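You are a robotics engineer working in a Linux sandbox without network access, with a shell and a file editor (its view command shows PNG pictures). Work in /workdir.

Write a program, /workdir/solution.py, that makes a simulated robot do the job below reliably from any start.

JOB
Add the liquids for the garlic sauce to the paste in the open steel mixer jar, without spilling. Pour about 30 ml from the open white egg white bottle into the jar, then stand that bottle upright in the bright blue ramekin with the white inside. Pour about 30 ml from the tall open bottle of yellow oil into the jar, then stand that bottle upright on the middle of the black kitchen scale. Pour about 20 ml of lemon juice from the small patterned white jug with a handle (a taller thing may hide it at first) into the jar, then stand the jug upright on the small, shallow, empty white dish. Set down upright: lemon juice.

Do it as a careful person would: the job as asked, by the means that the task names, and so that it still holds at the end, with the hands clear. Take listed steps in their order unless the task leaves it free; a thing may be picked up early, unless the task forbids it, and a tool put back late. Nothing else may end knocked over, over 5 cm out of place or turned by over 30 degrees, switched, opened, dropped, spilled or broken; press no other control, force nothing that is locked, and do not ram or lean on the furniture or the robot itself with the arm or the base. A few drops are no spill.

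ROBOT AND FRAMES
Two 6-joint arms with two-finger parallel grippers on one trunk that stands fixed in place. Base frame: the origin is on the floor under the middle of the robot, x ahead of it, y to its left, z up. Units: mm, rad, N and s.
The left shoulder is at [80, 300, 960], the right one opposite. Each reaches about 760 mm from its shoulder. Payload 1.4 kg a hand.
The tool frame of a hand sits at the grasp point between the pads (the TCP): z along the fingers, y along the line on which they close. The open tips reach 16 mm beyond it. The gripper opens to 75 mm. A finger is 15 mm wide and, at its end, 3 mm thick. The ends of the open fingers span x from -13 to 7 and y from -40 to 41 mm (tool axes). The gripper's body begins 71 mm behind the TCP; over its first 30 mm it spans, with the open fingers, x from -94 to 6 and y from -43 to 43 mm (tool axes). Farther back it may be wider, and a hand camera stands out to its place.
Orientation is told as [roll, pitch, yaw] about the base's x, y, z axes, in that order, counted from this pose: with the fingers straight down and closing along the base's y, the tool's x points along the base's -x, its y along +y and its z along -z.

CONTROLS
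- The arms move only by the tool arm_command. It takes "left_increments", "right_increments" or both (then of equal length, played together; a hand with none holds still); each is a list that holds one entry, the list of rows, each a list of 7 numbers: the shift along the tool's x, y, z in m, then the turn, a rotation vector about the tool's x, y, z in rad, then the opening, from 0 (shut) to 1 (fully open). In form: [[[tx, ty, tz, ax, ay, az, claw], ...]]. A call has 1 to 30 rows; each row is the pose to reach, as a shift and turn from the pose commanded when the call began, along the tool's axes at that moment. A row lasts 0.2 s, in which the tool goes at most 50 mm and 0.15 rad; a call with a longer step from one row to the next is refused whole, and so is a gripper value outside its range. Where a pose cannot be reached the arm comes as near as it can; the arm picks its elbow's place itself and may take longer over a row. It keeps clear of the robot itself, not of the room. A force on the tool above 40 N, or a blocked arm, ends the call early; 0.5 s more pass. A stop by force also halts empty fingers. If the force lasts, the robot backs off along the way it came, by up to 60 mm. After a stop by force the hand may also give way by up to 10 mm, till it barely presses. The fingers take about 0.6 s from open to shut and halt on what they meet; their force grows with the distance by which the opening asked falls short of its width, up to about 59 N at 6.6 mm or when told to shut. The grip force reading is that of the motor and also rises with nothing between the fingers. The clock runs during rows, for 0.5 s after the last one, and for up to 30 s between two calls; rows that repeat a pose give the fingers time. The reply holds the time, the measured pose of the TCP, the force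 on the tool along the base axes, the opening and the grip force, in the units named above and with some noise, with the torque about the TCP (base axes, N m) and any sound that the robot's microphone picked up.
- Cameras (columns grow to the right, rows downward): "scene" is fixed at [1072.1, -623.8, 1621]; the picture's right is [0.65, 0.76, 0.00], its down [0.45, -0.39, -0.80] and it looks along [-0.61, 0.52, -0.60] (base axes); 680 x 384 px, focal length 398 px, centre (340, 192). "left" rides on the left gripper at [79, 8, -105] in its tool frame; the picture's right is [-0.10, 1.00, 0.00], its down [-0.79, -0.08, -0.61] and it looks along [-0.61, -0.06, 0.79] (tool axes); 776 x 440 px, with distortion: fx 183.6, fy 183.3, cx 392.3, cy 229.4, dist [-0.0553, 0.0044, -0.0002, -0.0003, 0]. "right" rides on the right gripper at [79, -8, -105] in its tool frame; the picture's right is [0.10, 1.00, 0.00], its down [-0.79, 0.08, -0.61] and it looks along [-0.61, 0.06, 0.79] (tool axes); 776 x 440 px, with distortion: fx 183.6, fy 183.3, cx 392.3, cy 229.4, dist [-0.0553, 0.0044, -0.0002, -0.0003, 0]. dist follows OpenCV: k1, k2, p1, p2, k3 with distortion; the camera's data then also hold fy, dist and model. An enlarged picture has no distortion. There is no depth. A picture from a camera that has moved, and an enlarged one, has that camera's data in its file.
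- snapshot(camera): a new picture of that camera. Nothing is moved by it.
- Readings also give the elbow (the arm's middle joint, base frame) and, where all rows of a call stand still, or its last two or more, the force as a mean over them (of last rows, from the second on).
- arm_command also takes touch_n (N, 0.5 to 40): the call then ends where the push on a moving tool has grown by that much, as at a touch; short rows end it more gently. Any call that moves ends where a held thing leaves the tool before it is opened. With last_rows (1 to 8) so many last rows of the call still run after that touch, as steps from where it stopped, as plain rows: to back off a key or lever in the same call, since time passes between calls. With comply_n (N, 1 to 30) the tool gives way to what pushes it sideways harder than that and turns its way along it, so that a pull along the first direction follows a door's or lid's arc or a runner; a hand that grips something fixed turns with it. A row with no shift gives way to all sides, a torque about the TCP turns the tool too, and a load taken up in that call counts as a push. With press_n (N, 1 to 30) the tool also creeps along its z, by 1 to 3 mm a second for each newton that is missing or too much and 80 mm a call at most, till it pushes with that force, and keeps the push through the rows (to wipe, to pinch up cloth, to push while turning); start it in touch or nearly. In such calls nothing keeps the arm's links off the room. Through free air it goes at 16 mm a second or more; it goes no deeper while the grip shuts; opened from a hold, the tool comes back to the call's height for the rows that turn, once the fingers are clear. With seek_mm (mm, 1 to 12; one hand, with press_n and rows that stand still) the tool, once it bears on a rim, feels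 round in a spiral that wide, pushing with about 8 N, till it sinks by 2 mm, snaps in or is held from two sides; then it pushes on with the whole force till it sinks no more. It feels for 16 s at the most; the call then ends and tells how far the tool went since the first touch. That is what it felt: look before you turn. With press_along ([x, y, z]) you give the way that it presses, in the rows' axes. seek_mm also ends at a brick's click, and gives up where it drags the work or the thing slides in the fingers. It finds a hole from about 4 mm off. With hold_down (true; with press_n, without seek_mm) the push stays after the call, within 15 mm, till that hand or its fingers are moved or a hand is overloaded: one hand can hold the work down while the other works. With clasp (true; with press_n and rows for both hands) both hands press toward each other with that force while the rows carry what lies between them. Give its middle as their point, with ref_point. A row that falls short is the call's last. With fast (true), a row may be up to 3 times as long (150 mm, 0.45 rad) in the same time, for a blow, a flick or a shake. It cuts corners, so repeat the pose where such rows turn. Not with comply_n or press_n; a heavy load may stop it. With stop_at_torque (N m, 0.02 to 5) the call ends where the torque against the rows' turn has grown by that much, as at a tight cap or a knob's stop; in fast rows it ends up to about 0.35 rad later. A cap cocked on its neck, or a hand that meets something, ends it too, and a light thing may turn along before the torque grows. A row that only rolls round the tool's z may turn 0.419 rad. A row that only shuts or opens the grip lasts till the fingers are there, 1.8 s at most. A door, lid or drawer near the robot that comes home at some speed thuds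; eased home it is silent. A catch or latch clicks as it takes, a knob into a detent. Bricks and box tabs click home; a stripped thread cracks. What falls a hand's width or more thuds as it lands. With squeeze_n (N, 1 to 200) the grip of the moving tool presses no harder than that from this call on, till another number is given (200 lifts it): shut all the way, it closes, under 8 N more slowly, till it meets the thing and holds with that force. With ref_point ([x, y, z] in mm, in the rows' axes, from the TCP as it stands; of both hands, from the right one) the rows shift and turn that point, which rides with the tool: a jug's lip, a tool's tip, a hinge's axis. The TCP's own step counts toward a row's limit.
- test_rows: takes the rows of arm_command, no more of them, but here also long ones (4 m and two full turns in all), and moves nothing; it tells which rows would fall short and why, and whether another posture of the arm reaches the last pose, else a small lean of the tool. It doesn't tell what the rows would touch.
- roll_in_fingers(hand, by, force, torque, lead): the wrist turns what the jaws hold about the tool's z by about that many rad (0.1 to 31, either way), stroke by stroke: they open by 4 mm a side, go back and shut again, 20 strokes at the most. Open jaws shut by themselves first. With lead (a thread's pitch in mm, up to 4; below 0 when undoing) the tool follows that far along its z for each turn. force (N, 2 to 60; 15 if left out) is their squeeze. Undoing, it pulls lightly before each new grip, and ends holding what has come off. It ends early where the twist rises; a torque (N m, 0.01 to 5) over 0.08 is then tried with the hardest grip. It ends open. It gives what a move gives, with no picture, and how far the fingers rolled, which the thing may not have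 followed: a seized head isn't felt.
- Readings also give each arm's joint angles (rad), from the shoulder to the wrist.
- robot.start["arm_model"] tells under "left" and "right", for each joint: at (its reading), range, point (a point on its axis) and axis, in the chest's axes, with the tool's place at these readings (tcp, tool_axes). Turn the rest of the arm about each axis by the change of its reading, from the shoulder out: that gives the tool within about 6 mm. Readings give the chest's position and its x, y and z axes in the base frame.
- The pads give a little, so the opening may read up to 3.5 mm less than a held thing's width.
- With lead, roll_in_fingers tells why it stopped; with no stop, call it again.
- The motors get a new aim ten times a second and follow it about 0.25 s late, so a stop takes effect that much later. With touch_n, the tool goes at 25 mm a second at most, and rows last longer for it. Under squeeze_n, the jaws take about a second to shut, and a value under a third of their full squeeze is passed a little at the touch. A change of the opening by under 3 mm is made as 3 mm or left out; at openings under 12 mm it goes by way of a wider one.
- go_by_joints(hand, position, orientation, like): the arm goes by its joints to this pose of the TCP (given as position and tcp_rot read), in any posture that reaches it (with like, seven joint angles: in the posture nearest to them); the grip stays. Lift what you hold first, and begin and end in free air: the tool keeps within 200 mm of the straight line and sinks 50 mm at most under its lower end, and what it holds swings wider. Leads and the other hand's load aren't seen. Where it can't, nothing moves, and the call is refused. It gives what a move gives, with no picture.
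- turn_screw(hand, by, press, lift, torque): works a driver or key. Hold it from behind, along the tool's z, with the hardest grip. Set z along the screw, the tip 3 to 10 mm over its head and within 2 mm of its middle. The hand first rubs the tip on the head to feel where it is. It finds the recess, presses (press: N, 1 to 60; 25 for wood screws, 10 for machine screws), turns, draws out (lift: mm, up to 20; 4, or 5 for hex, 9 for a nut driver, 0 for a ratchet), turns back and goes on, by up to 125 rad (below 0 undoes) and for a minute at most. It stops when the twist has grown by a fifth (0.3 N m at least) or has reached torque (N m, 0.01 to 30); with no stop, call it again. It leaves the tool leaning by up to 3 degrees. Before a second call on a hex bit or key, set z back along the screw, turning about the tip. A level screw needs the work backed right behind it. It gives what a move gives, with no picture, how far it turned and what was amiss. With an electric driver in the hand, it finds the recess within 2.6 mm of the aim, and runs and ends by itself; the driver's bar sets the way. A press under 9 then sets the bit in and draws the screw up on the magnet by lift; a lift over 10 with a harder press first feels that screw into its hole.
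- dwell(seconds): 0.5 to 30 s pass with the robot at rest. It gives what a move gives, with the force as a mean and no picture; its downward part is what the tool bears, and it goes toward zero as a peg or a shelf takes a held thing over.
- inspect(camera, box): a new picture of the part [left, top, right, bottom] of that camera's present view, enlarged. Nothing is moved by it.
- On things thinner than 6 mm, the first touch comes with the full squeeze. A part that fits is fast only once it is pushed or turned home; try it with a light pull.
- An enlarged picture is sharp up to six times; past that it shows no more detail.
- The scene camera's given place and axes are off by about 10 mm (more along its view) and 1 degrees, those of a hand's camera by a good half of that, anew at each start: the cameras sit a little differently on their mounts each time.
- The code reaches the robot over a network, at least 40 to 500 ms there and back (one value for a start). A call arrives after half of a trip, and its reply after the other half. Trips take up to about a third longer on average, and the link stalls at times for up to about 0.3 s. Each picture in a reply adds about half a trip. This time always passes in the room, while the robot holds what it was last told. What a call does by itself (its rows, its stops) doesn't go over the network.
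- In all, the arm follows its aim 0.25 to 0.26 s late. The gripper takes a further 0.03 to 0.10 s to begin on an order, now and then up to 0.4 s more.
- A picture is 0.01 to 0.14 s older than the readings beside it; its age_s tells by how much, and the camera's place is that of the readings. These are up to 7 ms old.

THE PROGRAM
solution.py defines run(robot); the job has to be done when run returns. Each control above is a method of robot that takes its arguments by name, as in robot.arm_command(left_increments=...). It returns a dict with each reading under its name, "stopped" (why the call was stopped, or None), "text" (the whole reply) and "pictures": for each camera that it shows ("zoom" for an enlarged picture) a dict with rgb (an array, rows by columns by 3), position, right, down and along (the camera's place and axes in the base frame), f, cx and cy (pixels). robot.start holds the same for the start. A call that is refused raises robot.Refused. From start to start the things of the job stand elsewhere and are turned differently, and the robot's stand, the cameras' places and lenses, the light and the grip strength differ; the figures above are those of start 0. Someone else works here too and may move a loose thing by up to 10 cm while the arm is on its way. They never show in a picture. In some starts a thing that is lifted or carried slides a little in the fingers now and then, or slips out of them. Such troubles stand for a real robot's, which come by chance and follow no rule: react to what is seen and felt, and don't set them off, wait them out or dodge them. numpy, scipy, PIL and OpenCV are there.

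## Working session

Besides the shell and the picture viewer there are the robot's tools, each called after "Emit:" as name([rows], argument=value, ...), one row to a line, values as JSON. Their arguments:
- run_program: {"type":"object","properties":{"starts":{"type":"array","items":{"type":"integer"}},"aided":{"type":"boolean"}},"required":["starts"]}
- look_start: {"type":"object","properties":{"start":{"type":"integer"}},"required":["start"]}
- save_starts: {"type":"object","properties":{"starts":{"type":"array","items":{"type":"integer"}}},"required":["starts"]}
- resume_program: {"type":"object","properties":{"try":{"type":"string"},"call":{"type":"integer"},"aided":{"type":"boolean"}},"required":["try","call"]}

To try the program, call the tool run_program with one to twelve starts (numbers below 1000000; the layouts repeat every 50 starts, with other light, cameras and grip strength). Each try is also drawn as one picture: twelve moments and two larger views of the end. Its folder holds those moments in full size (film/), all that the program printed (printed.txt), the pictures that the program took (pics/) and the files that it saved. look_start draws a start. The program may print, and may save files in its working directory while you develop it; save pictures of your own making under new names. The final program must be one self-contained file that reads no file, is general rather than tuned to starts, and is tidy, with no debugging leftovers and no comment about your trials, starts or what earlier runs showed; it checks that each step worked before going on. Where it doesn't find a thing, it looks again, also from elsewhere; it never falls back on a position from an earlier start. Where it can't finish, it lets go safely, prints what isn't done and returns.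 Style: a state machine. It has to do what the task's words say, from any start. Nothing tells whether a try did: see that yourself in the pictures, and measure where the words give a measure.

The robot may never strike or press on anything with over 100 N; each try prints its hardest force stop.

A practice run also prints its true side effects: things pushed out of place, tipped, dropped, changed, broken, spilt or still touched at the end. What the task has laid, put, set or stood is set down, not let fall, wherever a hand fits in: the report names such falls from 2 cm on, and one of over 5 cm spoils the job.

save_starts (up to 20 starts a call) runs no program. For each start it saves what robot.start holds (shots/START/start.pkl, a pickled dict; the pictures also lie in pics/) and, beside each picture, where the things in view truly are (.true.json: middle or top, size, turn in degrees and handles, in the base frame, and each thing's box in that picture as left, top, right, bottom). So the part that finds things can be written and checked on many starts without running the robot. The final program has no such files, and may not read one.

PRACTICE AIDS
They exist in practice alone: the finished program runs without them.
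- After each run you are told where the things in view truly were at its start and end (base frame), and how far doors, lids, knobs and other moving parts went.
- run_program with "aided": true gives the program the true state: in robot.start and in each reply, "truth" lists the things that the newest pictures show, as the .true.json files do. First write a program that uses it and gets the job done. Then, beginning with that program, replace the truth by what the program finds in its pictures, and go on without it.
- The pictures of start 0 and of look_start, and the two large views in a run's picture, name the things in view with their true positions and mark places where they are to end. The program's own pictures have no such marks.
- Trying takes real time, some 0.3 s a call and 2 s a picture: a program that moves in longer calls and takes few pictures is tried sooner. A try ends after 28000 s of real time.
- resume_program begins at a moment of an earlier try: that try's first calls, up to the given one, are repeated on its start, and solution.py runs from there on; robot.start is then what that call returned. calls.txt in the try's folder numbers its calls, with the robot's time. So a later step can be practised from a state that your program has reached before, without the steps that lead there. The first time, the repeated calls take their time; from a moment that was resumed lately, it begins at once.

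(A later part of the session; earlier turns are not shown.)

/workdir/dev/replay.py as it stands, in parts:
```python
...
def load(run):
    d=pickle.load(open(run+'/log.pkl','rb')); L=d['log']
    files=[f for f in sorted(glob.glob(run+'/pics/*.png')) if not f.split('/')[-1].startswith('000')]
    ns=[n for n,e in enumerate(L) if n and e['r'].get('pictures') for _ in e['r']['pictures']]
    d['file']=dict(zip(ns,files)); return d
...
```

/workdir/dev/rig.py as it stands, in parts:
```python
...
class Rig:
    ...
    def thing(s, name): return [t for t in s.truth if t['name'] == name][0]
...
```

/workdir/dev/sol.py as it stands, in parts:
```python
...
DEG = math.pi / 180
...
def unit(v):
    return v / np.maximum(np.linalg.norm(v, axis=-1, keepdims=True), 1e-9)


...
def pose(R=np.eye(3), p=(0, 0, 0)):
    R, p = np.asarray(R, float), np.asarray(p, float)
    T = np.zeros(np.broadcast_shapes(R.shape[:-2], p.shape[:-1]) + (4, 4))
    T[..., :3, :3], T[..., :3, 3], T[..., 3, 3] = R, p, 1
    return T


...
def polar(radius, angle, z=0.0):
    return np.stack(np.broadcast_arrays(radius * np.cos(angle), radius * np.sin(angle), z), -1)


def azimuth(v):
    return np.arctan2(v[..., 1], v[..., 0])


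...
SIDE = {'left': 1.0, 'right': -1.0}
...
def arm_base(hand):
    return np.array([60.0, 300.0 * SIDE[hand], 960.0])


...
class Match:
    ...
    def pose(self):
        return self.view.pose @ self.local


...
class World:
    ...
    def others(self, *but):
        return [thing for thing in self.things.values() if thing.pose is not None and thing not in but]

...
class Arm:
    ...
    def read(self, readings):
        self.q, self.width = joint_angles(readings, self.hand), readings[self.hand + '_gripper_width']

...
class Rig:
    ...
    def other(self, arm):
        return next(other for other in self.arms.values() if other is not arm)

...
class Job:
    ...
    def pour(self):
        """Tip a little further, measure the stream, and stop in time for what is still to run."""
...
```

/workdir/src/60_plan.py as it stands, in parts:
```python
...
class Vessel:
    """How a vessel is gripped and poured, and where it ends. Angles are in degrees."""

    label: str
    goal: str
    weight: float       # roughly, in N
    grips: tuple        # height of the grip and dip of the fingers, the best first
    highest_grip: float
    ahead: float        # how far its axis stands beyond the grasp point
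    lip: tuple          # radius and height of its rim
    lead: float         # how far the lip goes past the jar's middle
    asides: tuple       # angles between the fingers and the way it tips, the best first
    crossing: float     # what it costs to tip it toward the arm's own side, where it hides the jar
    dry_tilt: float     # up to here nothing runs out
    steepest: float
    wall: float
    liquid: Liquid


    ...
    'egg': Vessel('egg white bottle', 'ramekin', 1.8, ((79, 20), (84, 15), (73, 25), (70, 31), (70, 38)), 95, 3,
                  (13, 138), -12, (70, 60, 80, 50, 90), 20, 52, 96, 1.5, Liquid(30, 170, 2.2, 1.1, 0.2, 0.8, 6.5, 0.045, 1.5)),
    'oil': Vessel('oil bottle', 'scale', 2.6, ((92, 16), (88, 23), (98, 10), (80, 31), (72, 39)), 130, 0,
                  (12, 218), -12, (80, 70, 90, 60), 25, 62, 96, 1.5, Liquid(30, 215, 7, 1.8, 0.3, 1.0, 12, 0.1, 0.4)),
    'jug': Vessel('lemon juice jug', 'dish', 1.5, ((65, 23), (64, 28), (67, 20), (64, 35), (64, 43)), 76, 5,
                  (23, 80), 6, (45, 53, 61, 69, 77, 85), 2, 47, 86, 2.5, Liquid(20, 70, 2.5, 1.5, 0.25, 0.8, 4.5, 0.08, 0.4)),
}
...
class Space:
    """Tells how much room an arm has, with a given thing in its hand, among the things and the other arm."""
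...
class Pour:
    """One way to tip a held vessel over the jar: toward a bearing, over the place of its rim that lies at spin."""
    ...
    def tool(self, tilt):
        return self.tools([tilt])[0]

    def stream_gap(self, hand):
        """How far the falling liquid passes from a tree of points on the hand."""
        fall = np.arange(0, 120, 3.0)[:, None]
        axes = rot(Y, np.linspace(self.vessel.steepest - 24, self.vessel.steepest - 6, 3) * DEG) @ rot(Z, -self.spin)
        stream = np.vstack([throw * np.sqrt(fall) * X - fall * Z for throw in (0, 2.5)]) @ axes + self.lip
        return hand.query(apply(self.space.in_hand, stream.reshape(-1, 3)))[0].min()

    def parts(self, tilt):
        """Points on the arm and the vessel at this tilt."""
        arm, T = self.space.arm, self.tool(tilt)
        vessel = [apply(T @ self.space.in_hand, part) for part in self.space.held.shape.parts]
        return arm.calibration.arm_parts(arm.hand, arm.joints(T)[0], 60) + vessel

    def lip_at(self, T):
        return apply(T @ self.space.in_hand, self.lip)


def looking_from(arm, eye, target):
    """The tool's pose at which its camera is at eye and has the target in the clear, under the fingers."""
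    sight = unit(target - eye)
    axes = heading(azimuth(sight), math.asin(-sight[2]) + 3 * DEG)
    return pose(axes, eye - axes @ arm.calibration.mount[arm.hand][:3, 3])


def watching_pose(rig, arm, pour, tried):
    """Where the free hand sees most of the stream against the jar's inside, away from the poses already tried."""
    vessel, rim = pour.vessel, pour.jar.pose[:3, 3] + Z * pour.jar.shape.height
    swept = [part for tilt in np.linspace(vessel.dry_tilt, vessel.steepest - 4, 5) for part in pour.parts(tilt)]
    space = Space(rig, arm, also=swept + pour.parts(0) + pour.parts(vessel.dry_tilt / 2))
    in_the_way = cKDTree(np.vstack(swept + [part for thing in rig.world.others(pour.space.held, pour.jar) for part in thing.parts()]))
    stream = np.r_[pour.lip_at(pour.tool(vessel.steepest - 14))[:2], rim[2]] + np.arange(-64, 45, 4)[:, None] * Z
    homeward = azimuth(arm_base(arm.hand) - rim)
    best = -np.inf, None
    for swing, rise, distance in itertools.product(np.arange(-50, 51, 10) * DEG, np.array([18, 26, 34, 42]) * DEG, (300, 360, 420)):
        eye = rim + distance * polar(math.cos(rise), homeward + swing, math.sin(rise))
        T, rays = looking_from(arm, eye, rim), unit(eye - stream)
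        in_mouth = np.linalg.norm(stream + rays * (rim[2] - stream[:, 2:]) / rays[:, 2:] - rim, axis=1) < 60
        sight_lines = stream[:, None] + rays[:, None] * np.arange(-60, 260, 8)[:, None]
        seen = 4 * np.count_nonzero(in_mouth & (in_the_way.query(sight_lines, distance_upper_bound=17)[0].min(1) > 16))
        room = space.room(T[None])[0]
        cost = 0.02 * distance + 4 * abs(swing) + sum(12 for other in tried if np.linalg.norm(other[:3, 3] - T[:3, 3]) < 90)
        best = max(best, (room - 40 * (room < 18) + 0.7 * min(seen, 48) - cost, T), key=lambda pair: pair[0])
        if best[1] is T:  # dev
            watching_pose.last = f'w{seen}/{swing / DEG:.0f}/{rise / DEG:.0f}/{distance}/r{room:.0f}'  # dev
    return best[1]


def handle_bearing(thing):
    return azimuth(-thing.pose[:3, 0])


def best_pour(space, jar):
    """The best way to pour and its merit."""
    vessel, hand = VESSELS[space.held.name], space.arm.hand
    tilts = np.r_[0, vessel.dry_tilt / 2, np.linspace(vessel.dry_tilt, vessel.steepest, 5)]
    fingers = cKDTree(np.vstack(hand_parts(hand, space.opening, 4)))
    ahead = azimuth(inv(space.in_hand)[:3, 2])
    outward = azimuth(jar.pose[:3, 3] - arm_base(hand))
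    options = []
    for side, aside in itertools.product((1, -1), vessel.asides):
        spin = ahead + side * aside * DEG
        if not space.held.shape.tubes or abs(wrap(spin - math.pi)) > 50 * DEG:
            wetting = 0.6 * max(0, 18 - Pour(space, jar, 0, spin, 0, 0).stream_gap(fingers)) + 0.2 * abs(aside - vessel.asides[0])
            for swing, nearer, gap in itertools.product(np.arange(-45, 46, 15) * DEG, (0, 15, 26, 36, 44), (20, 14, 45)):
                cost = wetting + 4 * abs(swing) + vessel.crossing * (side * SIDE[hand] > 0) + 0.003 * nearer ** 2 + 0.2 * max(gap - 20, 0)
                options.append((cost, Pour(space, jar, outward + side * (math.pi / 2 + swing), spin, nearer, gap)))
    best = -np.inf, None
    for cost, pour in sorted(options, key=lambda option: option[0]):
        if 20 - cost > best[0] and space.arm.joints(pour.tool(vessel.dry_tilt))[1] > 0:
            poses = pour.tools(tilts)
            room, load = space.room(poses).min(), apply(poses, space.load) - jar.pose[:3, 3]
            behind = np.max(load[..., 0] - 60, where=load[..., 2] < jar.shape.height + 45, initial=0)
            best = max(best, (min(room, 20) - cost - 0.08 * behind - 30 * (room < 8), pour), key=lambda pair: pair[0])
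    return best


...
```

```bash
cd /workdir; cat dev/harness.py dev/expt.py dev/build.py dev/t_gauge.py dev/t_diff.py dev/t_plan.py dev/replay.py; ls runs | tail -20
```

```text
"""Development wrapper: logs every call, prints notes, compares with the truth."""
import sys, os, time, pickle, traceback
import sol
from sol import *
from util import true_pose, NAMES
np.set_printoptions(precision=1, suppress=True, linewidth=200)
START=int(os.getcwd().split('start')[-1]) if 'start' in os.getcwd() else 0
def fmt(w):
    if isinstance(w,(float,np.floating)): return f'{w:.2f}'
    if isinstance(w,list): return '['+' '.join(map(fmt,w))+']'
    return str(w)
class Logged:
    def __init__(s,robot):
        s.robot=robot; s.start=robot.start; s.log=[]; s.truth={}; s.Refused=robot.Refused; s.n=0; s.keep('start',{},robot.start)
    def keep(s,name,kw,r):
        for t in r.get('truth') or []: s.truth[t['name']]=t
        s.log.append(dict(name=name,kw=kw,r={k:(v if k!='pictures' else {c:{a:b for a,b in p.items() if a!='rgb'} for c,p in v.items()}) for k,v in r.items() if k!='text'}))
    def __getattr__(s,name):
        def call(**kw):
            r=getattr(s.robot,name)(**kw); s.n+=1; s.keep(name,kw,r)
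            if r.get('stopped'): print(s.n,'   STOPPED',r['stopped'])
            for k in r:
                if 'out of reach' in k or 'short' in k: print(s.n,'   REACH',k[:40],str(r[k])[:90])
            return r
        return call
def note_to(L):
    def note(*w): print(f'{L.n:3d}',' '.join(map(fmt,w)),flush=True)
    return note
def compare(job,L):
    known=[t for t in job.world.others() if NAMES.get(t.name) in L.truth]
    if not known: return
    E=np.array([difference(t.pose,true_pose(L.truth,t.name)) for t in known]); m=np.median(E[:,:2],0)
    print('   vs truth: shift',m,' '.join(f'{t.name}{e[:2]-m}'+(f'{e[5]/DEG:.0f}d' if t.shape.turnable else '') for t,e in zip(known,E)),'missing',[t.name for t in job.things.values() if t.pose is None])
class Traced(Job):
    last=None; troubles=()
    def __init__(self,L):
        super().__init__(L); self.L=L; self.extra=[]; self.troubles=[]; self.weighings=0
    def enter(self,state):
        if state.__name__!=self.last: self.note('STATE',state.__name__,self.rig.time)
        if self.last=='survey': compare(self,self.L)
        self.last=state.__name__
    def trace(self):
        e=sys.exc_info()[1]; self.troubles.append(f'{self.L.n} {self.last}: {str(e)[:70]}')
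        if not isinstance(e,Failed): traceback.print_exc(file=sys.stdout)
    def record(self,kind,flow=None):
        rig,w,d=self.rig,self.watch,self.dose; tilt=lean(self.thing.pose)/DEG
        e=dict(kind=kind,name=self.thing.name,n=self.L.n,cycle=self.weighings,t=rig.time,began=rig.began,pause=rig.pause,tilt=tilt,hand=self.arm.hand)
        if kind=='ready':
            v=w.gauge.view; e.update(kind='gauge',pose=v.pose,focal=v.focal,centre=v.centre,lip=w.gauge.lip,jar=shift(w.offset)@self.things['jar'].pose)
        if kind=='shot':
            v,parts=w.last
            e.update(age=v.age,vessel=self.thing.pose.copy(),lip=self.way.lip_at(self.arm.tool)+w.offset,pose=v.pose,focal=v.focal,centre=v.centre,weight=self.arm.weight,q=self.arm.q,parts=[p.astype(np.float32) for p in parts],flow=flow)
            self.note('   t',rig.time,'cmd',self.tilt,'tilt',tilt,'flow',flow,'model',d.mean(d.flow),'poured',d.mean(d.poured),'fill',d.mean(d.filling),'rows',w.gauge.rows.sum())
        self.extra.append(e)
def main(robot,cls=Traced):
    out=sys.stdout; sys.stdout=open('notes.txt','w',1); L=Logged(robot); t0=time.time(); World.note=staticmethod(note_to(L))
    job=cls(L)
    try: job.run()
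    except BaseException as e: traceback.print_exc(file=sys.stdout); print('ERROR',repr(e)[:200],file=out)
    pickle.dump(dict(log=L.log,errors=job.world.calibration.errors,extra=job.extra),open('log.pkl','wb'))
    import resource; print('sim',job.rig.time,'real',round(time.time()-t0),'MB',resource.getrusage(0).ru_maxrss//1024,'poured',{k:round(v) for k,v in job.poured.items()},'left',[k for k,v in job.errands.items() if v],job.troubles,file=out); sys.stdout=out
"""Pour experiments with weighing (development only)."""
from harness import *
import os
START=int(os.getcwd().split('start')[-1]) if 'start' in os.getcwd() else 0
class Expt(Job):
    which='egg'; cycles=1
    def survey(self):
        n=super().survey(); compare(self,self.L); self.extra=[]; self.weighings=0
        VESSELS['egg'].goal=VESSELS['jug'].goal='scale'
        self.to_place=[self.which]; self.to_pour=[]
        if self.which=='jug': VESSELS['oil'].goal='dish'; self.to_place=['oil','jug']
        return n
    def choose(self):
        n=super().choose(); self.arm=self.rig.arms['right']; return n
    def release(self):
        rig,arm=self.rig,self.arm
        super().release()
        if self.thing.name!=self.which: return self.choose
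        sc=self.things['scale']; d=apply(sc.pose,[-85,0,18]); self.travel(arm,looking_from(arm,d+[-175,0,130],d+[0,0,45]))
        wide=rig.picture(arm.hand); sc=self.things['scale']
        pts=apply(sc.pose,block((-102,-68),(-36,36),(18,18.1)))
        v=rig.enlarged(wide,wide.pixels(pts))
        g=np.stack(np.meshgrid(np.arange(-66,-106,-.5),np.arange(38,-38,-.5),[18],indexing='ij'),-1)[:,:,0]
        im=remap(v.rgb,v.pixels(apply(sc.pose,g)))
        cv2.imwrite(f'w{self.weighings}.png',im[...,::-1]); self.weighings+=1
        if self.weighings>self.cycles: return None
        self.to_place=[self.which]; self.to_pour=[self.which]
        self.things['scale'].pose=raised(sc.pose,-30); 
        merit,*self.grip=grasps(rig,arm,self.thing); self.travel(arm,drawn_back(grip_pose(self.thing,*self.grip),85)); self.sight(self.thing)
        sc.pose=raised(sc.pose,30)
        return self.reach_in
    def tip_over(self):
        n=super().tip_over(); v=self.gauge.view
        self.extra.append(dict(kind='gauge',name=self.thing.name,n=self.L.n,cycle=self.weighings,pose=v.pose,focal=v.focal,centre=v.centre,lip=self.gauge.lip,jar=shift(self.offset)@self.things['jar'].pose,t=self.rig.time,tilt=lean(self.thing.pose)/DEG))
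        return n
    def record(self,v,flow,parts):
        d=self.dose; rig=self.rig
        self.extra.append(dict(kind='shot',n=self.L.n,cycle=self.weighings,tilt=lean(self.thing.pose)/DEG,t=rig.time,began=rig.began,pause=rig.pause,age=v.age,vessel=self.thing.pose.copy(),lip=self.way.lip_at(self.arm.tool)+self.offset,pose=v.pose,focal=v.focal,centre=v.centre,weight=self.arm.weight,q=self.arm.q,parts=[p.astype(np.float32) for p in parts],flow=flow))
        self.note('   t',rig.time,'cmd',self.tilt,'tilt',lean(self.thing.pose)/DEG,'flow',flow,'model',d.mean(d.flow),'poured',d.mean(d.poured),'fill',d.mean(d.filling),'rows',self.gauge.rows.sum())
    def tip_back(self):
        rig=self.rig; self.tip(self.tilt-10,BRISK)
        self.extra.append(dict(kind='back',cycle=self.weighings,t=rig.time,began=rig.began,tilt=lean(self.thing.pose)/DEG))
        rig.enlarged(self.wide,self.box); rig.picture(self.wide.camera)
        self.tip(0); self.to_pour.remove(self.thing.name)
        return self.carry_to_goal
import glob,sys,re
src=''.join(open(f).read() for f in sorted(glob.glob('/workdir/src/*.py'))).rstrip()+'\n'
open('/workdir/dev/sol.py','w').write(src)
lines=[l for l in src.split('\n') if not l.endswith('# dev') and 'self.note(' not in l]
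clean='\n'.join(lines)
clean=re.sub(r'\n{3,}(    )',r'\n\n\1',clean); clean=re.sub(r'\n{4,}','\n\n\n',clean)
open('/workdir/dev/final.py','w').write(clean)
if len(sys.argv)>1: open('/workdir/solution.py','w').write(clean)
from replay import *
import sys
def pours(run):
    d=load(run); out=[]
    for e in d['extra'] or []:
        if e['kind']=='gauge': out.append(dict(g=e,shots=[],back=None,run=run,d=d,name=e['name']))
        elif e['kind']=='shot': out[-1]['shots'].append(e)
        else: out[-1]['back']=e
    return out
def view_of(d,e):
    P=e['pose']
    return View(dict(rgb=cv2.imread(d['file'][e['n']])[...,::-1].copy(),f=e['focal'][0],cx=e['centre'][0],cy=e['centre'][1],right=P[:3,0],down=P[:3,1],along=P[:3,2],position=P[:3,3]),'left',{})
def regauge(p,ims=None):
    g=Gauge(view_of(p['d'],p['g']),p['g']['jar'],p['g']['lip'],VESSELS[p['name']].liquid); out=[]; total=0
    for e in p['shots']:
        v=view_of(p['d'],e); f=g.flow(v,e['lip'],e['parts']); out.append(f); total+=f or 0
        if ims is not None:
            raw=remap(v.rgb,g.pixels)[...,::-1]; im=np.clip(g.size*800,0,255).astype(np.uint8)
            im=np.dstack([im//2+60*(g.free&g.mouth)+40*g.rows[:,None],im//2+100*g.wet,im//2]).astype(np.uint8)
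            im=np.vstack([raw,im])[:,40:200].copy(); cv2.putText(im,f"{e['tilt']:.1f} {f if f is None else round(f,2)}",(2,16),0,0.6,(0,255,255),2); ims.append(im)
        if f is not None and f<0.1 and total<1.5: g.take_as_dry()
    return out
if __name__=='__main__':
    ims=[]
    for a in sys.argv[1:]:
        r,k,sl=a.split(','); p=pours('../runs/'+r)[int(k)]; i=[]; regauge(p,i); ims+=eval('i[%s]'%sl)
    mont(ims,16,out='../pics/a.png',scale=0.72)
from t_gauge import *
ims=[]
for a in sys.argv[2:]:
    r,k,sl=a.split(','); p=pours('../runs/'+r)[int(k)]
    g=Gauge(view_of(p['d'],p['g']),p['g']['jar'],p['g']['lip'],VESSELS[p['name']].liquid); i=[]
    for e in p['shots']:
        v=view_of(p['d'],e); f=g.flow(v,e['lip'],e['parts'])
        ch=(g.latest-g.dry)[...,0]; hp=blurred(ch,0.7)-blurred(ch,5)
        im=np.clip(128+hp*900,0,255).astype(np.uint8); im=np.dstack([im]*3); im[~(g.free&g.mouth)]//=np.array([1,1,2],np.uint8)
        im=np.vstack([remap(v.rgb,g.pixels)[...,::-1],im]).copy(); cv2.putText(im,f"{e['tilt']:.1f} {f if f is None else round(f,2)}",(2,16),0,0.6,(0,255,255),2); i.append(im)
    ims+=eval('i[%s]'%sl)
mont(ims,int(sys.argv[1]),out='../pics/a.png',scale=0.8)
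from util import *
import sys
class Fake:
    def __init__(s,start): s.start=start
def rig_of(n):
    s,tr=load_shot(n); g=Rig(Fake(s))
    for k,th in g.world.things.items():
        if NAMES[k] in tr: th.pose=true_pose(tr,k)
    for h,a in g.arms.items(): a.q=np.array(LOOKOUTS[0])
    o=true_pose(tr,'scale')[:3,3]-[480,-350,0]
    cyl=lambda x,y,r0,r1,h: np.vstack([circle(r0+(r1-r0)*z/h,z) for z in np.linspace(0,h,2+h//8)]+[circle(r,h) for r in np.arange(4,r1,8)])+o+[x,y,0]
    g.extra={k:cKDTree(v) for k,v in dict(mixer=cyl(750,150,105,90,196),cap=cyl(450,350,18,18,16),lid=cyl(490,600,85,50,110),salt=cyl(650,-515,30,30,42),rack=block((-134,134),(-144,144),(0,102))@rot(Z,-120*DEG).T+o+[892,-268,0]).items()}
    return g
def near(g,sp,poses,tag):
    P=densely(poses); pts=apply(P,np.vstack([sp.hand,sp.load])).reshape(-1,3)
    return ''.join(f' [{tag} {k} {d:.0f}]' for k,t in g.extra.items() for d in [t.query(pts,distance_upper_bound=40)[0].min()] if d<22)
if __name__=='__main__':
  for n in eval(sys.argv[1]):
    g=rig_of(n); T=g.world.things
    if any(t.pose is None for t in T.values()): print(n,'incomplete',[t.name for t in T.values() if t.pose is None]); continue
    line=[]
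    for k,v in VESSELS.items():
        t0=time.time(); a=g.arms['left' if k=='egg' else 'right']; w=g.other(a); th=T[k]
        m,b,h,d=best_grip(g,a,th,('pour','place')); G=grip_pose(th,b,h,d); gp,cost=pushed_handle(th,b,13); ih=inv(G)@pose(gp[:3,:3],th.pose[:3,3]); op=2*th.shape.radius_at(h)
        way=[drawn_back(G,85),G,shift(polar(7*cost,b))@G,*lift_off(a,G,T[v.goal])]; s0=Space(g,a,(th,))
        room=s0.room_along(way); r=[Space(g,a).route(a.tool,way[0])]; txt=near(g,s0,[a.tool,*(r[0] or []),*way],'grasp')
        a.q=a.joints(lift_off(a,G,T[v.goal])[1])[0]; out=azimuth(th.pose[:3,3]-arm_base(a.hand)); th.pose=a.tool@ih
        sp=Space(g,a,(),th,ih,op); pm,p=best_pour(sp,T['jar']); lm,st=best_placing(g,a,th,ih,T[v.goal])
        if p is None: line.append(k+' NO POUR'); continue
        W=watching_pose(g,w,p,[]); r.append(Space(g,w).route(w.tool,W)); txt+=near(g,Space(g,w),[w.tool,*(r[1] or [W])],'watch'); w.q=w.joints(W)[0]; sp=Space(g,a,(),th,ih,op)
        P=p.tools(np.linspace(0,v.steepest,9)); r+=[sp.route(a.tool,P[0]),sp.route(P[0],raised(st@inv(ih),70))]
        txt+=near(g,sp,[a.tool,*(r[2] or []),*P],'pour')+near(g,sp,[P[0],*(r[3] or []),st@inv(ih)],'place')
        gap=p.stream_gap(cKDTree(np.vstack(hand_parts(a.hand,op,4))))
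        line.append(f"{k} sw{(b-out)/DEG:.0f} d{d} r{room:.0f} a{wrap(p.spin-azimuth(inv(ih)[:3,2]))/DEG:.0f} n{p.nearer} g{p.gap} s{gap:.0f} pm{pm:.0f} lm{lm:.0f} {watching_pose.last}"+''.join(f' NO{i}' for i,x in enumerate(r) if x is None)+txt)
        th.pose=st; a.q=a.joints(drawn_back(st@inv(ih),70))[0]
    print(n,' | '.join(line),flush=True)
"""Rebuild views of a logged run."""
from util import *
def load(run):
    d=pickle.load(open(run+'/log.pkl','rb')); L=d['log']
    files=[f for f in sorted(glob.glob(run+'/pics/*.png')) if not f.split('/')[-1].startswith('000')]
    ns=[n for n,e in enumerate(L) if n and e['r'].get('pictures') for _ in e['r']['pictures']]
    d['file']=dict(zip(ns,files)); return d
def world_of(d,n):
    L=d['log']; s=dict(L[0]['r']); s['pictures']={c:dict(p,rgb=np.zeros((8,8,3),np.uint8)) for c,p in s['pictures'].items()}
    w=World(s); w.calibration.errors=d['errors']; tr={}
    for e in L[:n+1]:
        for t in e['r'].get('truth') or []: tr[t['name']]=t
    for k,t in w.things.items():
        if NAMES[k] in tr: t.pose=true_pose(tr,k)
    return w
def view_at(d,w,n):
    L=d['log']; r=[e['r'] for e in L[:n] if 'left_joint angles' in e['r']][-1]
    p=dict(next(iter(L[n]['r']['pictures'].values())),rgb=cv2.imread(d['file'][n])[...,::-1].copy())
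    v=View(p,L[n]['kw']['camera'],{h:(joint_angles(r,h),r[h+'_gripper_width']) for h in SIDE}); v.pose=w.calibration.camera(v); return v
017_start0
017_start13
017_start22
017_start9
018_start0
018_start13
018_start24
018_start9
019_start0
019_start1
019_start7
019_start9
020_start13
020_start3
020_start51
020_start57
021_start10
021_start2
021_start28
021_start5
```

```bash
cd /workdir; cat dev/util.py; python3 - <<'E'
import pickle,glob,numpy as np
for f in sorted(glob.glob('shots/*/start.pkl'))[:30]:
    s=pickle.load(open(f,'rb')); p=s['pictures']['scene']; print(f, np.round(p['position']), round(p['f']), p['rgb'].shape, round(s['pictures']['left']['f']))
E
grep -c '"scene"' runs/01[89]_start*/calls.txt runs/020*/calls.txt | head -20
```

```text
from sol import *
from data import *
from mont import mont
import time
np.set_printoptions(precision=2, suppress=True, linewidth=170)
NAMES={'egg':'egg white bottle','oil':'oil bottle','jug':'lemon juice jug','jar':'steel mixer jar','ramekin':'ramekin','dish':'dip dish','scale':'kitchen scale'}
def true_pose(truth,k):
    t=truth[NAMES[k]]; c=np.array(t['centre'],float); yaw=math.radians(t['yaw']); c[2]=t['foot_top_z'][0]
    if k=='jar': c-=polar(16.,yaw)
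    if k=='jug': c-=polar(15.,yaw); yaw+=math.pi
    if k=='scale': yaw+=math.pi/2
    return pose(rot(Z,yaw),c)
def draw(view,items,scale=1,crop=None,step=2.5):
    im=view.rgb[...,::-1].copy()
    if crop is not None: x0,y0,x1,y1=crop; im=im[y0:y1,x0:x1]
    else: x0=y0=0
    im=cv2.resize(im,None,fx=scale,fy=scale,interpolation=cv2.INTER_CUBIC)
    for shape,T,*col in items:
        rows=shape.edges(apply(inv(T),view.eye),step); uv=view.pixels(apply(T,rows[:,:3]))
        for p in (uv-[x0,y0]+0.5)*scale-0.5:
            if np.abs(p).max()<5000: cv2.circle(im,tuple(np.round(p*4).astype(int)),4,col[0] if col else (0,0,255),-1,cv2.LINE_AA,2)
    return im
def closeup(view,shape,T,size=420,step=3,extra=()):
    rows=shape.edges(apply(inv(T),view.eye),3); uv=view.pixels(apply(T,rows[:,:3]))
    c=(uv.min(0)+uv.max(0))/2; r=(uv.max(0)-uv.min(0)).max()*0.58+3
    x0,y0=np.maximum(c-r,0).astype(int); x1,y1=np.minimum(c+r,view.size).astype(int)
    if x1<=x0+2 or y1<=y0+2: return np.zeros((size,size,3),np.uint8)
    im=draw(view,[(shape,T),*extra],size/(2*r+1),(x0,y0,x1,y1),step)
    return im if view.camera=='scene' else im[::-1,::-1].copy()
shots/0/start.pkl [1072. -624. 1621.] 398 (384, 680, 3) 184
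shots/1/start.pkl [ 775. -671. 1683.] 374 (384, 680, 3) 184
shots/10/start.pkl [ 921. -637. 1714.] 370 (384, 680, 3) 184
shots/11/start.pkl [ 105.  534. 1747.] 381 (384, 680, 3) 184
shots/12/start.pkl [1051. -204. 1866.] 456 (384, 680, 3) 184
shots/13/start.pkl [ 492.  772. 1650.] 378 (384, 680, 3) 184
shots/14/start.pkl [ 337. -614. 1862.] 412 (384, 680, 3) 184
shots/15/start.pkl [ 865. -423. 1846.] 412 (384, 680, 3) 184
shots/16/start.pkl [ 189. -536. 1851.] 421 (384, 680, 3) 184
shots/17/start.pkl [  35.  582. 1747.] 400 (384, 680, 3) 184
shots/18/start.pkl [ 782. -546. 1810.] 360 (384, 680, 3) 184
shots/19/start.pkl [ 178. 1279. 2256.] 528 (384, 680, 3) 184
shots/2/start.pkl [ 835. -573. 1761.] 381 (384, 680, 3) 184
shots/20/start.pkl [ 192. -597. 1795.] 408 (384, 680, 3) 184
shots/21/start.pkl [ 750. -511. 1897.] 366 (384, 680, 3) 184
shots/22/start.pkl [ 780.  679. 1596.] 443 (384, 680, 3) 184
shots/23/start.pkl [ 927. -527. 1742.] 393 (384, 680, 3) 184
shots/24/start.pkl [  -4. -565. 1808.] 460 (384, 680, 3) 184
shots/25/start.pkl [ 531.  645. 1761.] 407 (384, 680, 3) 184
shots/26/start.pkl [ 874. -548. 1722.] 386 (384, 680, 3) 184
shots/27/start.pkl [ 506. -623. 1850.] 402 (384, 680, 3) 184
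shots/28/start.pkl [1033. -215. 1899.] 480 (384, 680, 3) 184
shots/29/start.pkl [ 189.  495. 1822.] 372 (384, 680, 3) 184
shots/3/start.pkl [  57. -702. 2173.] 528 (384, 680, 3) 184
shots/4/start.pkl [ 662. -520. 1898.] 401 (384, 680, 3) 184
shots/5/start.pkl [ 797. -627. 1731.] 368 (384, 680, 3) 184
shots/6/start.pkl [ 407.  616. 1790.] 379 (384, 680, 3) 184
shots/7/start.pkl [1035. -194. 1792.] 456 (384, 680, 3) 184
shots/8/start.pkl [ 646. -670. 1772.] 377 (384, 680, 3) 184
shots/9/start.pkl [ 503. -685. 1788.] 364 (384, 680, 3) 184
runs/018_start0/calls.txt:0
runs/018_start13/calls.txt:0
runs/018_start24/calls.txt:0
runs/018_start9/calls.txt:0
runs/019_start0/calls.txt:0
runs/019_start1/calls.txt:0
runs/019_start7/calls.txt:0
runs/019_start9/calls.txt:0
runs/020_start13/calls.txt:0
runs/020_start3/calls.txt:0
runs/020_start51/calls.txt:0
runs/020_start57/calls.txt:0
```

```bash
cd /workdir; python3 - <<'E'
import re
p='src/60_plan.py'; s=open(p).read()
old=s[s.index("def watching_pose("):s.index("def handle_bearing")]
new='''def best_watch(rig, arm, pour, scene_eye, tried):
    """The camera that sees most of the stream against the jar's inside, as (its place, the pose of the free hand or None)."""
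    vessel, rim = pour.vessel, pour.jar.pose[:3, 3] + Z * pour.jar.shape.height
    swept = [part for tilt in np.linspace(vessel.dry_tilt, vessel.steepest - 4, 5) for part in pour.parts(tilt)]
    space = Space(rig, arm, also=swept + pour.parts(0) + pour.parts(vessel.dry_tilt / 2))
    in_the_way = cKDTree(np.vstack(swept + [part for thing in rig.world.others(pour.space.held, pour.jar) for part in thing.parts()]))
    stream = np.r_[pour.lip_at(pour.tool(vessel.steepest - 14))[:2], rim[2]] + np.arange(-64, 45, 4)[:, None] * Z

    def merit(eye):
        rays = unit(eye - stream)
        in_mouth = np.linalg.norm(stream + rays * (rim[2] - stream[:, 2:]) / rays[:, 2:] - rim, axis=1) < 60
        sight_lines = stream[:, None] + rays[:, None] * np.arange(-60, 500, 8)[:, None]
        seen = 4 * np.count_nonzero(in_mouth & (in_the_way.query(sight_lines, distance_upper_bound=17)[0].min(1) > 16))
        best_watch.seen = seen  # dev
        return 0.7 * min(seen * math.hypot(*rays[0, :2]), 44) - 12 * sum(np.linalg.norm(other - eye) < 90 for other in tried)

    homeward = azimuth(arm_base(arm.hand) - rim)
    best = merit(scene_eye) + 15, scene_eye, None
    best_watch.scene = best_watch.last = f'S{best_watch.seen}/{math.asin(unit(scene_eye - rim)[2]) / DEG:.0f}'  # dev
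    for swing, rise, distance in itertools.product(np.arange(-50, 51, 10) * DEG, np.array([18, 26, 34, 42]) * DEG, (300, 360, 420)):
        eye = rim + distance * polar(math.cos(rise), homeward + swing, math.sin(rise))
        T = looking_from(arm, eye, rim)
        room = space.room(T[None])[0]
        best = max(best, (merit(eye) + room - 40 * (room < 18) - 0.02 * distance - 4 * abs(swing), eye, T), key=lambda option: option[0])
        if best[2] is T:  # dev
            best_watch.last = f'w{best_watch.seen}/{swing / DEG:.0f}/{rise / DEG:.0f}/{distance}/r{room:.0f} ({best_watch.scene})'  # dev
    return best[1:]


'''
s=s.replace(old,new)
s=s.replace("""                cost = wetting + 4 * abs(swing) + vessel.crossing * (side * SIDE[hand] > 0) + 0.003 * nearer ** 2 + 0.2 * max(gap - 20, 0)
""","""                cost = wetting + 4 * abs(swing) + 0.003 * nearer ** 2
                cost += vessel.crossing + 0.3 * (45 - gap) if side * SIDE[hand] > 0 else 0.2 * max(gap - 20, 0)
""")
s=s.replace("(0, 15, 26, 36, 44), (20, 14, 45))","(0, 15, 26, 36, 44), (20, 14, 33, 45))")
open(p,'w').write(s)
p='dev/t_plan.py'; s=open(p).read()
s=s.replace("W=watching_pose(g,w,p,[]);","eye,W=best_watch(g,w,p,np.array(g.robot.start['pictures']['scene']['position']),[]); W=w.tool if W is None else W;").replace("watching_pose.last","best_watch.last")
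open(p,'w').write(s)
E
python3 dev/build.py; cd dev; (python3 t_plan.py 'range(0,15)' > /tmp/p1.txt 2>&1 & python3 t_plan.py 'range(15,30)' > /tmp/p2.txt 2>&1; wait); cat /tmp/p1.txt /tmp/p2.txt | awk -F'|' '{split($1,a," "); print a[1], $3}'
```

```text
0  jug sw-5 d28 r26 a85 n36 g20 s0 pm-5 lm35 w20/-20/18/300/r35 (S0/37)
1  jug sw-10 d28 r25 a53 n26 g20 s8 pm9 lm34 w40/-20/26/360/r35 (S0/41)
2  jug sw-5 d23 r24 a61 n26 g20 s5 pm5 lm32 w36/-10/26/360/r35 (S0/48)
3  jug sw-5 d23 r22 a61 n15 g20 s5 pm7 lm32 w40/-10/26/360/r35 (S0/52)
4  jug sw-25 d35 r24 a77 n0 g20 s1 pm2 lm35 w24/-30/18/300/r35 (S0/58)
5  jug sw-15 d23 r24 a53 n36 g20 s8 pm8 lm32 w32/-40/18/300/r35 (S0/45)
6  jug sw-20 d28 r25 a-77 n15 g45 s1 pm1 lm35 w52/10/26/360/r32 (S0/48)
7  jug sw-5 d23 r24 a-69 n26 g45 s2 pm2 lm32 w44/10/26/420/r35 (S92/55)
8  jug sw-5 d23 r24 a-69 n26 g45 s2 pm2 lm32 w44/10/26/420/r35 (S0/47)
9  jug sw-35 d28 r29 a53 n15 g20 s8 pm11 lm35 w44/0/26/360/r35 (S0/45)
10  jug sw-30 d23 r15 a-85 n26 g45 s1 pm-3 lm32 w36/0/18/360/r35 (S64/43)
11  jug sw-5 d23 r23 a-85 n36 g45 s1 pm-5 lm32 w32/0/18/360/r35 (S28/40)
12  jug sw-5 d28 r22 a85 n36 g20 s0 pm-5 lm35 w20/-20/18/300/r35 (S0/62)
13  jug sw-5 d28 r25 a69 n26 g20 s2 pm2 lm35 S52/37
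14  jug sw-25 d23 r24 a61 n26 g20 s5 pm5 lm32 w36/-10/26/360/r35 (S0/51)
15  jug sw0 d28 r30 a69 n15 g20 s2 pm4 lm35 w36/-20/26/360/r35 (S0/57)
16  jug sw-35 d23 r19 a85 n15 g20 s1 pm0 lm32 w28/-20/18/300/r35 (S0/48)
17  jug sw-10 d23 r23 a-77 n15 g45 s1 pm0 lm32 w52/10/26/360/r32 (S12/41)
18  jug sw-5 d28 r25 a53 n15 g20 s8 pm11 lm35 w44/0/26/360/r35 (S0/49)
19  jug sw-10 d23 r24 a61 n15 g20 s5 pm7 lm32 w44/-20/26/300/r35 (S68/44)
20  jug sw-10 d23 r24 a-85 n36 g45 s1 pm-5 lm32 w32/0/18/360/r35 (S0/44)
21  jug sw0 d23 r24 a-45 n26 g45 s11 pm12 lm32 w40/-40/18/300/r35 (S24/56)
22  jug sw-20 d28 r29 a85 n15 g20 s0 pm-1 lm35 w36/-30/26/300/r35 (S64/40)
23  jug sw-45 d23 r23 a61 n26 g20 s5 pm5 lm32 w36/-10/26/360/r35 (S0/47)
24  jug sw-25 d28 r22 a69 n15 g20 s2 pm3 lm35 w36/-10/26/360/r35 (S0/44)
25  jug sw-35 d23 r15 a85 n15 g20 s1 pm1 lm32 S56/47
26  jug sw-25 d28 r25 a-77 n15 g45 s1 pm1 lm35 w52/10/26/360/r35 (S0/45)
27  jug sw0 d23 r22 a-85 n36 g45 s1 pm-5 lm32 w32/0/18/360/r35 (S0/51)
28  jug sw0 d23 r9 a-85 n36 g45 s1 pm-5 lm32 w32/0/18/360/r35 (S76/64)
29  jug sw-40 d23 r24 a61 n26 g20 s5 pm5 lm32 w36/-10/26/360/r35 (S52/50)
```

```bash
cd /workdir; python3 - <<'E'
p='src/60_plan.py'; s=open(p).read()
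old=s[s.index("def best_watch("):s.index("def handle_bearing")]
new='''def watching_pose(rig, arm, pour, tried):
    """Where the free hand sees most of the stream against the jar's inside, away from the poses already tried."""
    vessel, rim = pour.vessel, pour.jar.pose[:3, 3] + Z * pour.jar.shape.height
    swept = [part for tilt in np.linspace(vessel.dry_tilt, vessel.steepest - 4, 5) for part in pour.parts(tilt)]
    space = Space(rig, arm, also=swept + pour.parts(0) + pour.parts(vessel.dry_tilt / 2))
    in_the_way = cKDTree(np.vstack(swept + [part for thing in rig.world.others(pour.space.held, pour.jar) for part in thing.parts()]))
    stream = np.r_[pour.lip_at(pour.tool(vessel.steepest - 14))[:2], rim[2]] + np.arange(-64, 45, 4)[:, None] * Z
    homeward = azimuth(arm_base(arm.hand) - rim)
    best = -np.inf, None
    for swing, rise, distance in itertools.product(np.arange(-50, 51, 10) * DEG, np.array([18, 26, 34, 42]) * DEG, (300, 360, 420)):
        eye = rim + distance * polar(math.cos(rise), homeward + swing, math.sin(rise))
        T, rays = looking_from(arm, eye, rim), unit(eye - stream)
        in_mouth = np.linalg.norm(stream + rays * (rim[2] - stream[:, 2:]) / rays[:, 2:] - rim, axis=1) < 60
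        sight_lines = stream[:, None] + rays[:, None] * np.arange(-60, 260, 8)[:, None]
        seen = 4 * np.count_nonzero(in_mouth & (in_the_way.query(sight_lines, distance_upper_bound=17)[0].min(1) > 16))
        room = space.room(T[None])[0]
        cost = 0.02 * distance + 4 * abs(swing) + sum(12 for other in tried if np.linalg.norm(other[:3, 3] - T[:3, 3]) < 90)
        best = max(best, (room - 40 * (room < 18) + 0.7 * min(seen, 48) - cost, T), key=lambda pair: pair[0])
        if best[1] is T:  # dev
            watching_pose.last = f'w{seen}/{swing / DEG:.0f}/{rise / DEG:.0f}/{distance}/r{room:.0f}'  # dev
    return best[1]


'''
s=s.replace(old,new)
s=s.replace("""                cost = wetting + 4 * abs(swing) + 0.003 * nearer ** 2
                cost += vessel.crossing + 0.3 * (45 - gap) if side * SIDE[hand] > 0 else 0.2 * max(gap - 20, 0)
""","""                cost = wetting + 4 * abs(swing) + vessel.crossing * (side * SIDE[hand] > 0) + 0.003 * nearer ** 2 + 0.25 * abs(gap - vessel.gap)
""")
s=s.replace("""    lead: float         # how far the lip goes past the jar's middle
""","""    lead: float         # how far the lip goes past the jar's middle
    gap: float          # how high it should stay over the jar's rim, for the stream to be seen
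""")
s=s.replace("(13, 138), -12, ","(13, 138), -12, 20, ").replace("(12, 218), -12, ","(12, 218), -12, 20, ").replace("(23, 80), 6, ","(23, 80), 6, 45, ")
open(p,'w').write(s)
p='dev/t_plan.py'; s=open(p).read()
s=s.replace("eye,W=best_watch(g,w,p,np.array(g.robot.start['pictures']['scene']['position']),[]); W=w.tool if W is None else W;","W=watching_pose(g,w,p,[]);").replace("best_watch.last","watching_pose.last")
open(p,'w').write(s)
E
python3 dev/build.py; cd dev; (python3 t_plan.py 'range(0,15)' > /tmp/p1.txt 2>&1 & python3 t_plan.py 'range(15,30)' > /tmp/p2.txt 2>&1; wait); cat /tmp/p1.txt /tmp/p2.txt | awk -F'|' '{split($1,a," "); print a[1], $3}'; cat /tmp/p1.txt /tmp/p2.txt | awk -F'|' '{print $1, $2}' | grep -E 'NO|\[' 
```

```text
0  jug sw-5 d28 r26 a85 n44 g33 s0 pm-10 lm35 w24/-20/18/300/r35
1  jug sw-10 d28 r25 a69 n0 g45 s2 pm3 lm34 w60/0/26/360/r35
2  jug sw-5 d23 r24 a77 n0 g45 s1 pm2 lm32 w60/-10/26/360/r35
3  jug sw-10 d28 r27 a77 n0 g45 s1 pm2 lm35 w60/-20/26/360/r35
4  jug sw-25 d35 r24 a85 n0 g45 s1 pm1 lm35 w40/-30/18/300/r35
5  jug sw-15 d23 r24 a61 n15 g33 s5 pm4 lm32 w52/-10/26/360/r35
6  jug sw-20 d28 r25 a-77 n15 g45 s1 pm1 lm35 w48/10/26/420/r35
7  jug sw-5 d23 r24 a-69 n26 g45 s2 pm2 lm32 w44/10/26/420/r35
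8  jug sw-5 d23 r24 a-69 n26 g45 s2 pm2 lm32 w44/10/26/420/r35
9  jug sw-35 d28 r29 a61 n0 g45 s5 pm8 lm35 w60/0/26/360/r35
10  jug sw-30 d23 r15 a-85 n26 g45 s1 pm-3 lm32 w36/0/18/360/r35
11  jug sw-5 d23 r23 a-85 n36 g45 s1 pm-5 lm32 w32/0/18/360/r35
12  jug sw-5 d28 r22 a85 n44 g33 s0 pm-10 lm35 w24/-20/18/300/r35
13  jug sw-5 d28 r25 a85 n0 g45 s0 pm0 lm35 w40/-20/18/300/r35
14  jug sw-25 d23 r24 a77 n0 g45 s1 pm2 lm32 w60/-10/26/360/r35
15  jug sw0 d28 r30 a77 n0 g45 s1 pm2 lm35 w60/-20/26/360/r35
16  jug sw-35 d23 r19 a85 n15 g33 s1 pm-4 lm32 w40/-20/18/300/r35
17  jug sw-10 d23 r23 a-77 n15 g45 s1 pm0 lm32 w48/10/26/420/r35
18  jug sw-5 d28 r25 a61 n0 g45 s5 pm8 lm35 w60/0/26/360/r35
19  jug sw-10 d23 r24 a69 n0 g45 s2 pm5 lm32 w60/0/26/360/r35
20  jug sw-10 d23 r24 a-85 n36 g45 s1 pm-5 lm32 w32/0/18/360/r35
21  jug sw0 d23 r24 a-45 n26 g45 s11 pm12 lm32 w40/-30/26/300/r35
22  jug sw-20 d28 r29 a85 n15 g33 s0 pm-3 lm35 w52/-30/26/300/r35
23  jug sw-35 d28 r24 a77 n0 g45 s1 pm1 lm35 w56/0/26/360/r35
24  jug sw-25 d28 r22 a77 n0 g45 s1 pm1 lm35 w52/0/26/360/r35
25  jug sw-40 d20 r16 a85 n15 g45 s1 pm-0 lm26 w40/-30/18/300/r35
26  jug sw-25 d28 r25 a-77 n15 g45 s1 pm1 lm35 w52/10/26/360/r35
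27  jug sw0 d23 r22 a-85 n36 g45 s1 pm-5 lm32 w32/0/18/360/r35
28  jug sw0 d23 r9 a-85 n36 g45 s1 pm-5 lm32 w32/0/18/360/r35
29  jug sw-40 d23 r24 a77 n0 g45 s1 pm2 lm32 w60/-10/26/360/r35
2 egg sw0 d20 r30 a-70 n15 g20 s19 pm18 lm35 w52/20/26/300/r35 [place cap 16]   oil sw-5 d23 r27 a80 n0 g20 s26 pm18 lm35 w64/0/26/300/r35 
3 egg sw0 d20 r30 a-70 n0 g20 s19 pm19 lm35 w56/20/26/300/r35 [place cap 11]   oil sw20 d23 r26 a80 n0 g20 s26 pm18 lm35 w64/0/26/300/r35 
4 egg sw0 d20 r30 a-70 n15 g20 s19 pm18 lm35 w52/20/26/300/r35 [place cap 19]   oil sw5 d31 r28 a80 n0 g20 s17 pm17 lm35 w64/-10/26/300/r35 
8 egg sw0 d20 r30 a-70 n0 g20 s19 pm18 lm35 w40/20/26/300/r35 [place cap 11]   oil sw10 d23 r28 a80 n0 g20 s26 pm18 lm35 w64/0/26/300/r35 
10 egg sw0 d15 r24 a-70 n26 g20 s20 pm17 lm32 w36/20/18/300/r35 [place cap 4]   oil sw-5 d31 r26 a80 n15 g20 s17 pm18 lm35 w40/-10/18/300/r35 
13 egg sw0 d20 r30 a-70 n0 g20 s19 pm19 lm35 w44/30/18/300/r35 [place cap 19]   oil sw10 d31 r27 a80 n0 g20 s17 pm17 lm35 w64/-10/26/300/r35 
18 egg sw-60 d20 r29 a-70 n15 g20 s19 pm18 lm35 w52/10/26/300/r35 [grasp mixer 10]   oil sw20 d16 r21 a80 n0 g20 s35 pm18 lm35 w64/0/26/300/r35 
22 egg sw-45 d20 r29 a-70 n0 g20 s19 pm19 lm35 w32/20/18/300/r35 [grasp mixer 21]   oil sw-15 d16 r29 a80 n0 g20 s35 pm18 lm35 w64/0/26/300/r35 
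23 egg sw0 d20 r30 a-70 n15 g20 s19 pm18 lm35 w52/20/26/300/r35 [place cap 17]   oil sw10 d16 r19 a80 n0 g20 s35 pm18 lm35 w64/0/26/300/r35 
28 egg sw0 d15 r24 a-80 n26 g20 s16 pm14 lm32 w36/20/18/300/r35 [place cap 6]   oil sw10 d31 r26 a80 n26 g20 s17 pm16 lm35 w36/-10/18/300/r35 
```

```bash
cd /workdir; python3 - <<'E'
p='src/60_plan.py'; s=open(p).read()
old=s[s.index("            wetting = 0.6"):s.index("    best = -np.inf, None\n    for cost, pour in sorted")]
new='''            wetting = 0.6 * max(0, 18 - Pour(space, jar, 0, spin, 0, 0).stream_gap(fingers)) + 0.2 * abs(aside - vessel.asides[0])
            crossing = side * SIDE[hand] > 0
            wanted_gap = vessel.gap if crossing or aside > 65 else 20
            for swing, nearer, gap in itertools.product(np.arange(-45, 46, 15) * DEG, (0, 15, 26, 36, 44), (20, 14, 33, 45)):
                cost = wetting + 4 * abs(swing) + vessel.crossing * crossing + 0.003 * nearer ** 2 + 0.2 * abs(gap - wanted_gap)
                options.append((cost, Pour(space, jar, outward + side * (math.pi / 2 + swing), spin, nearer, gap)))
'''
s=s.replace(old,new)
s=s.replace("# how high it should stay over the jar's rim, for the stream to be seen","# how high it should stay over the jar's rim where it would hide its own stream")
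open(p,'w').write(s)
E
python3 dev/build.py; cd dev; (python3 t_plan.py 'range(0,15)' > /tmp/p1.txt 2>&1 & python3 t_plan.py 'range(15,30)' > /tmp/p2.txt 2>&1; wait); cat /tmp/p1.txt /tmp/p2.txt | awk -F'|' '{split($1,a," "); print a[1], $3}' | paste - - ; cat ../solution.py
```

```text
0  jug sw-5 d28 r26 a85 n44 g33 s0 pm-9 lm35 w24/-20/18/300/r35	1  jug sw-10 d28 r25 a53 n26 g20 s8 pm9 lm34 w44/-30/26/300/r32
2  jug sw-5 d23 r24 a61 n26 g20 s5 pm5 lm32 w36/-10/26/360/r35	3  jug sw-5 d23 r22 a61 n15 g20 s5 pm7 lm32 w40/-10/26/360/r35
4  jug sw-25 d35 r24 a85 n0 g45 s1 pm1 lm35 w40/-30/18/300/r35	5  jug sw-15 d23 r24 a53 n36 g20 s8 pm8 lm32 w32/0/26/360/r35
6  jug sw-20 d28 r25 a-77 n15 g45 s1 pm1 lm35 w48/10/26/420/r35	7  jug sw-5 d23 r24 a-69 n26 g45 s2 pm2 lm32 w44/10/26/420/r35
8  jug sw-5 d23 r24 a-69 n26 g45 s2 pm2 lm32 w44/10/26/420/r35	9  jug sw-35 d28 r29 a53 n15 g20 s8 pm11 lm35 w44/0/26/360/r35
10  jug sw-30 d23 r15 a-85 n26 g45 s1 pm-3 lm32 w36/0/18/360/r35	11  jug sw-5 d23 r23 a-85 n36 g45 s1 pm-5 lm32 w32/0/18/360/r35
12  jug sw-5 d28 r22 a85 n44 g33 s0 pm-9 lm35 w24/-20/18/300/r35	13  jug sw-5 d28 r25 a85 n0 g45 s0 pm0 lm35 w40/-20/18/300/r35
14  jug sw-25 d23 r24 a61 n26 g20 s5 pm5 lm32 w36/-10/26/360/r35	15  jug sw0 d28 r30 a61 n36 g20 s5 pm3 lm35 w32/-20/26/360/r35
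16  jug sw-35 d23 r19 a85 n15 g33 s1 pm-3 lm32 w40/-20/18/300/r35	17  jug sw-10 d23 r23 a-77 n15 g45 s1 pm0 lm32 w48/10/26/420/r35
18  jug sw-5 d28 r25 a53 n15 g20 s8 pm11 lm35 w44/0/26/360/r35	19  jug sw-10 d23 r24 a61 n15 g20 s5 pm7 lm32 w44/-20/26/300/r35
20  jug sw-10 d23 r24 a-85 n36 g45 s1 pm-5 lm32 w32/0/18/360/r35	21  jug sw0 d23 r24 a-45 n26 g45 s11 pm12 lm32 w40/-30/26/300/r35
22  jug sw-20 d28 r29 a85 n15 g33 s0 pm-3 lm35 w52/-30/26/300/r35	23  jug sw-45 d23 r23 a61 n26 g20 s5 pm5 lm32 w36/-10/26/360/r35
24  jug sw-25 d28 r22 a77 n0 g45 s1 pm1 lm35 w52/0/26/360/r35	25  jug sw-40 d20 r16 a85 n15 g45 s1 pm-0 lm26 w40/-30/18/300/r35
26  jug sw-25 d28 r25 a-77 n15 g45 s1 pm1 lm35 w52/10/26/360/r35	27  jug sw0 d23 r22 a-85 n36 g45 s1 pm-5 lm32 w32/0/18/360/r35
28  jug sw0 d23 r9 a-85 n36 g45 s1 pm-5 lm32 w32/0/18/360/r35	29  jug sw-40 d23 r24 a61 n26 g20 s5 pm5 lm32 w36/-10/26/360/r35
import sys; sys.path.insert(0,'/workdir/dev')
from harness import *
def run(robot): main(robot)
```

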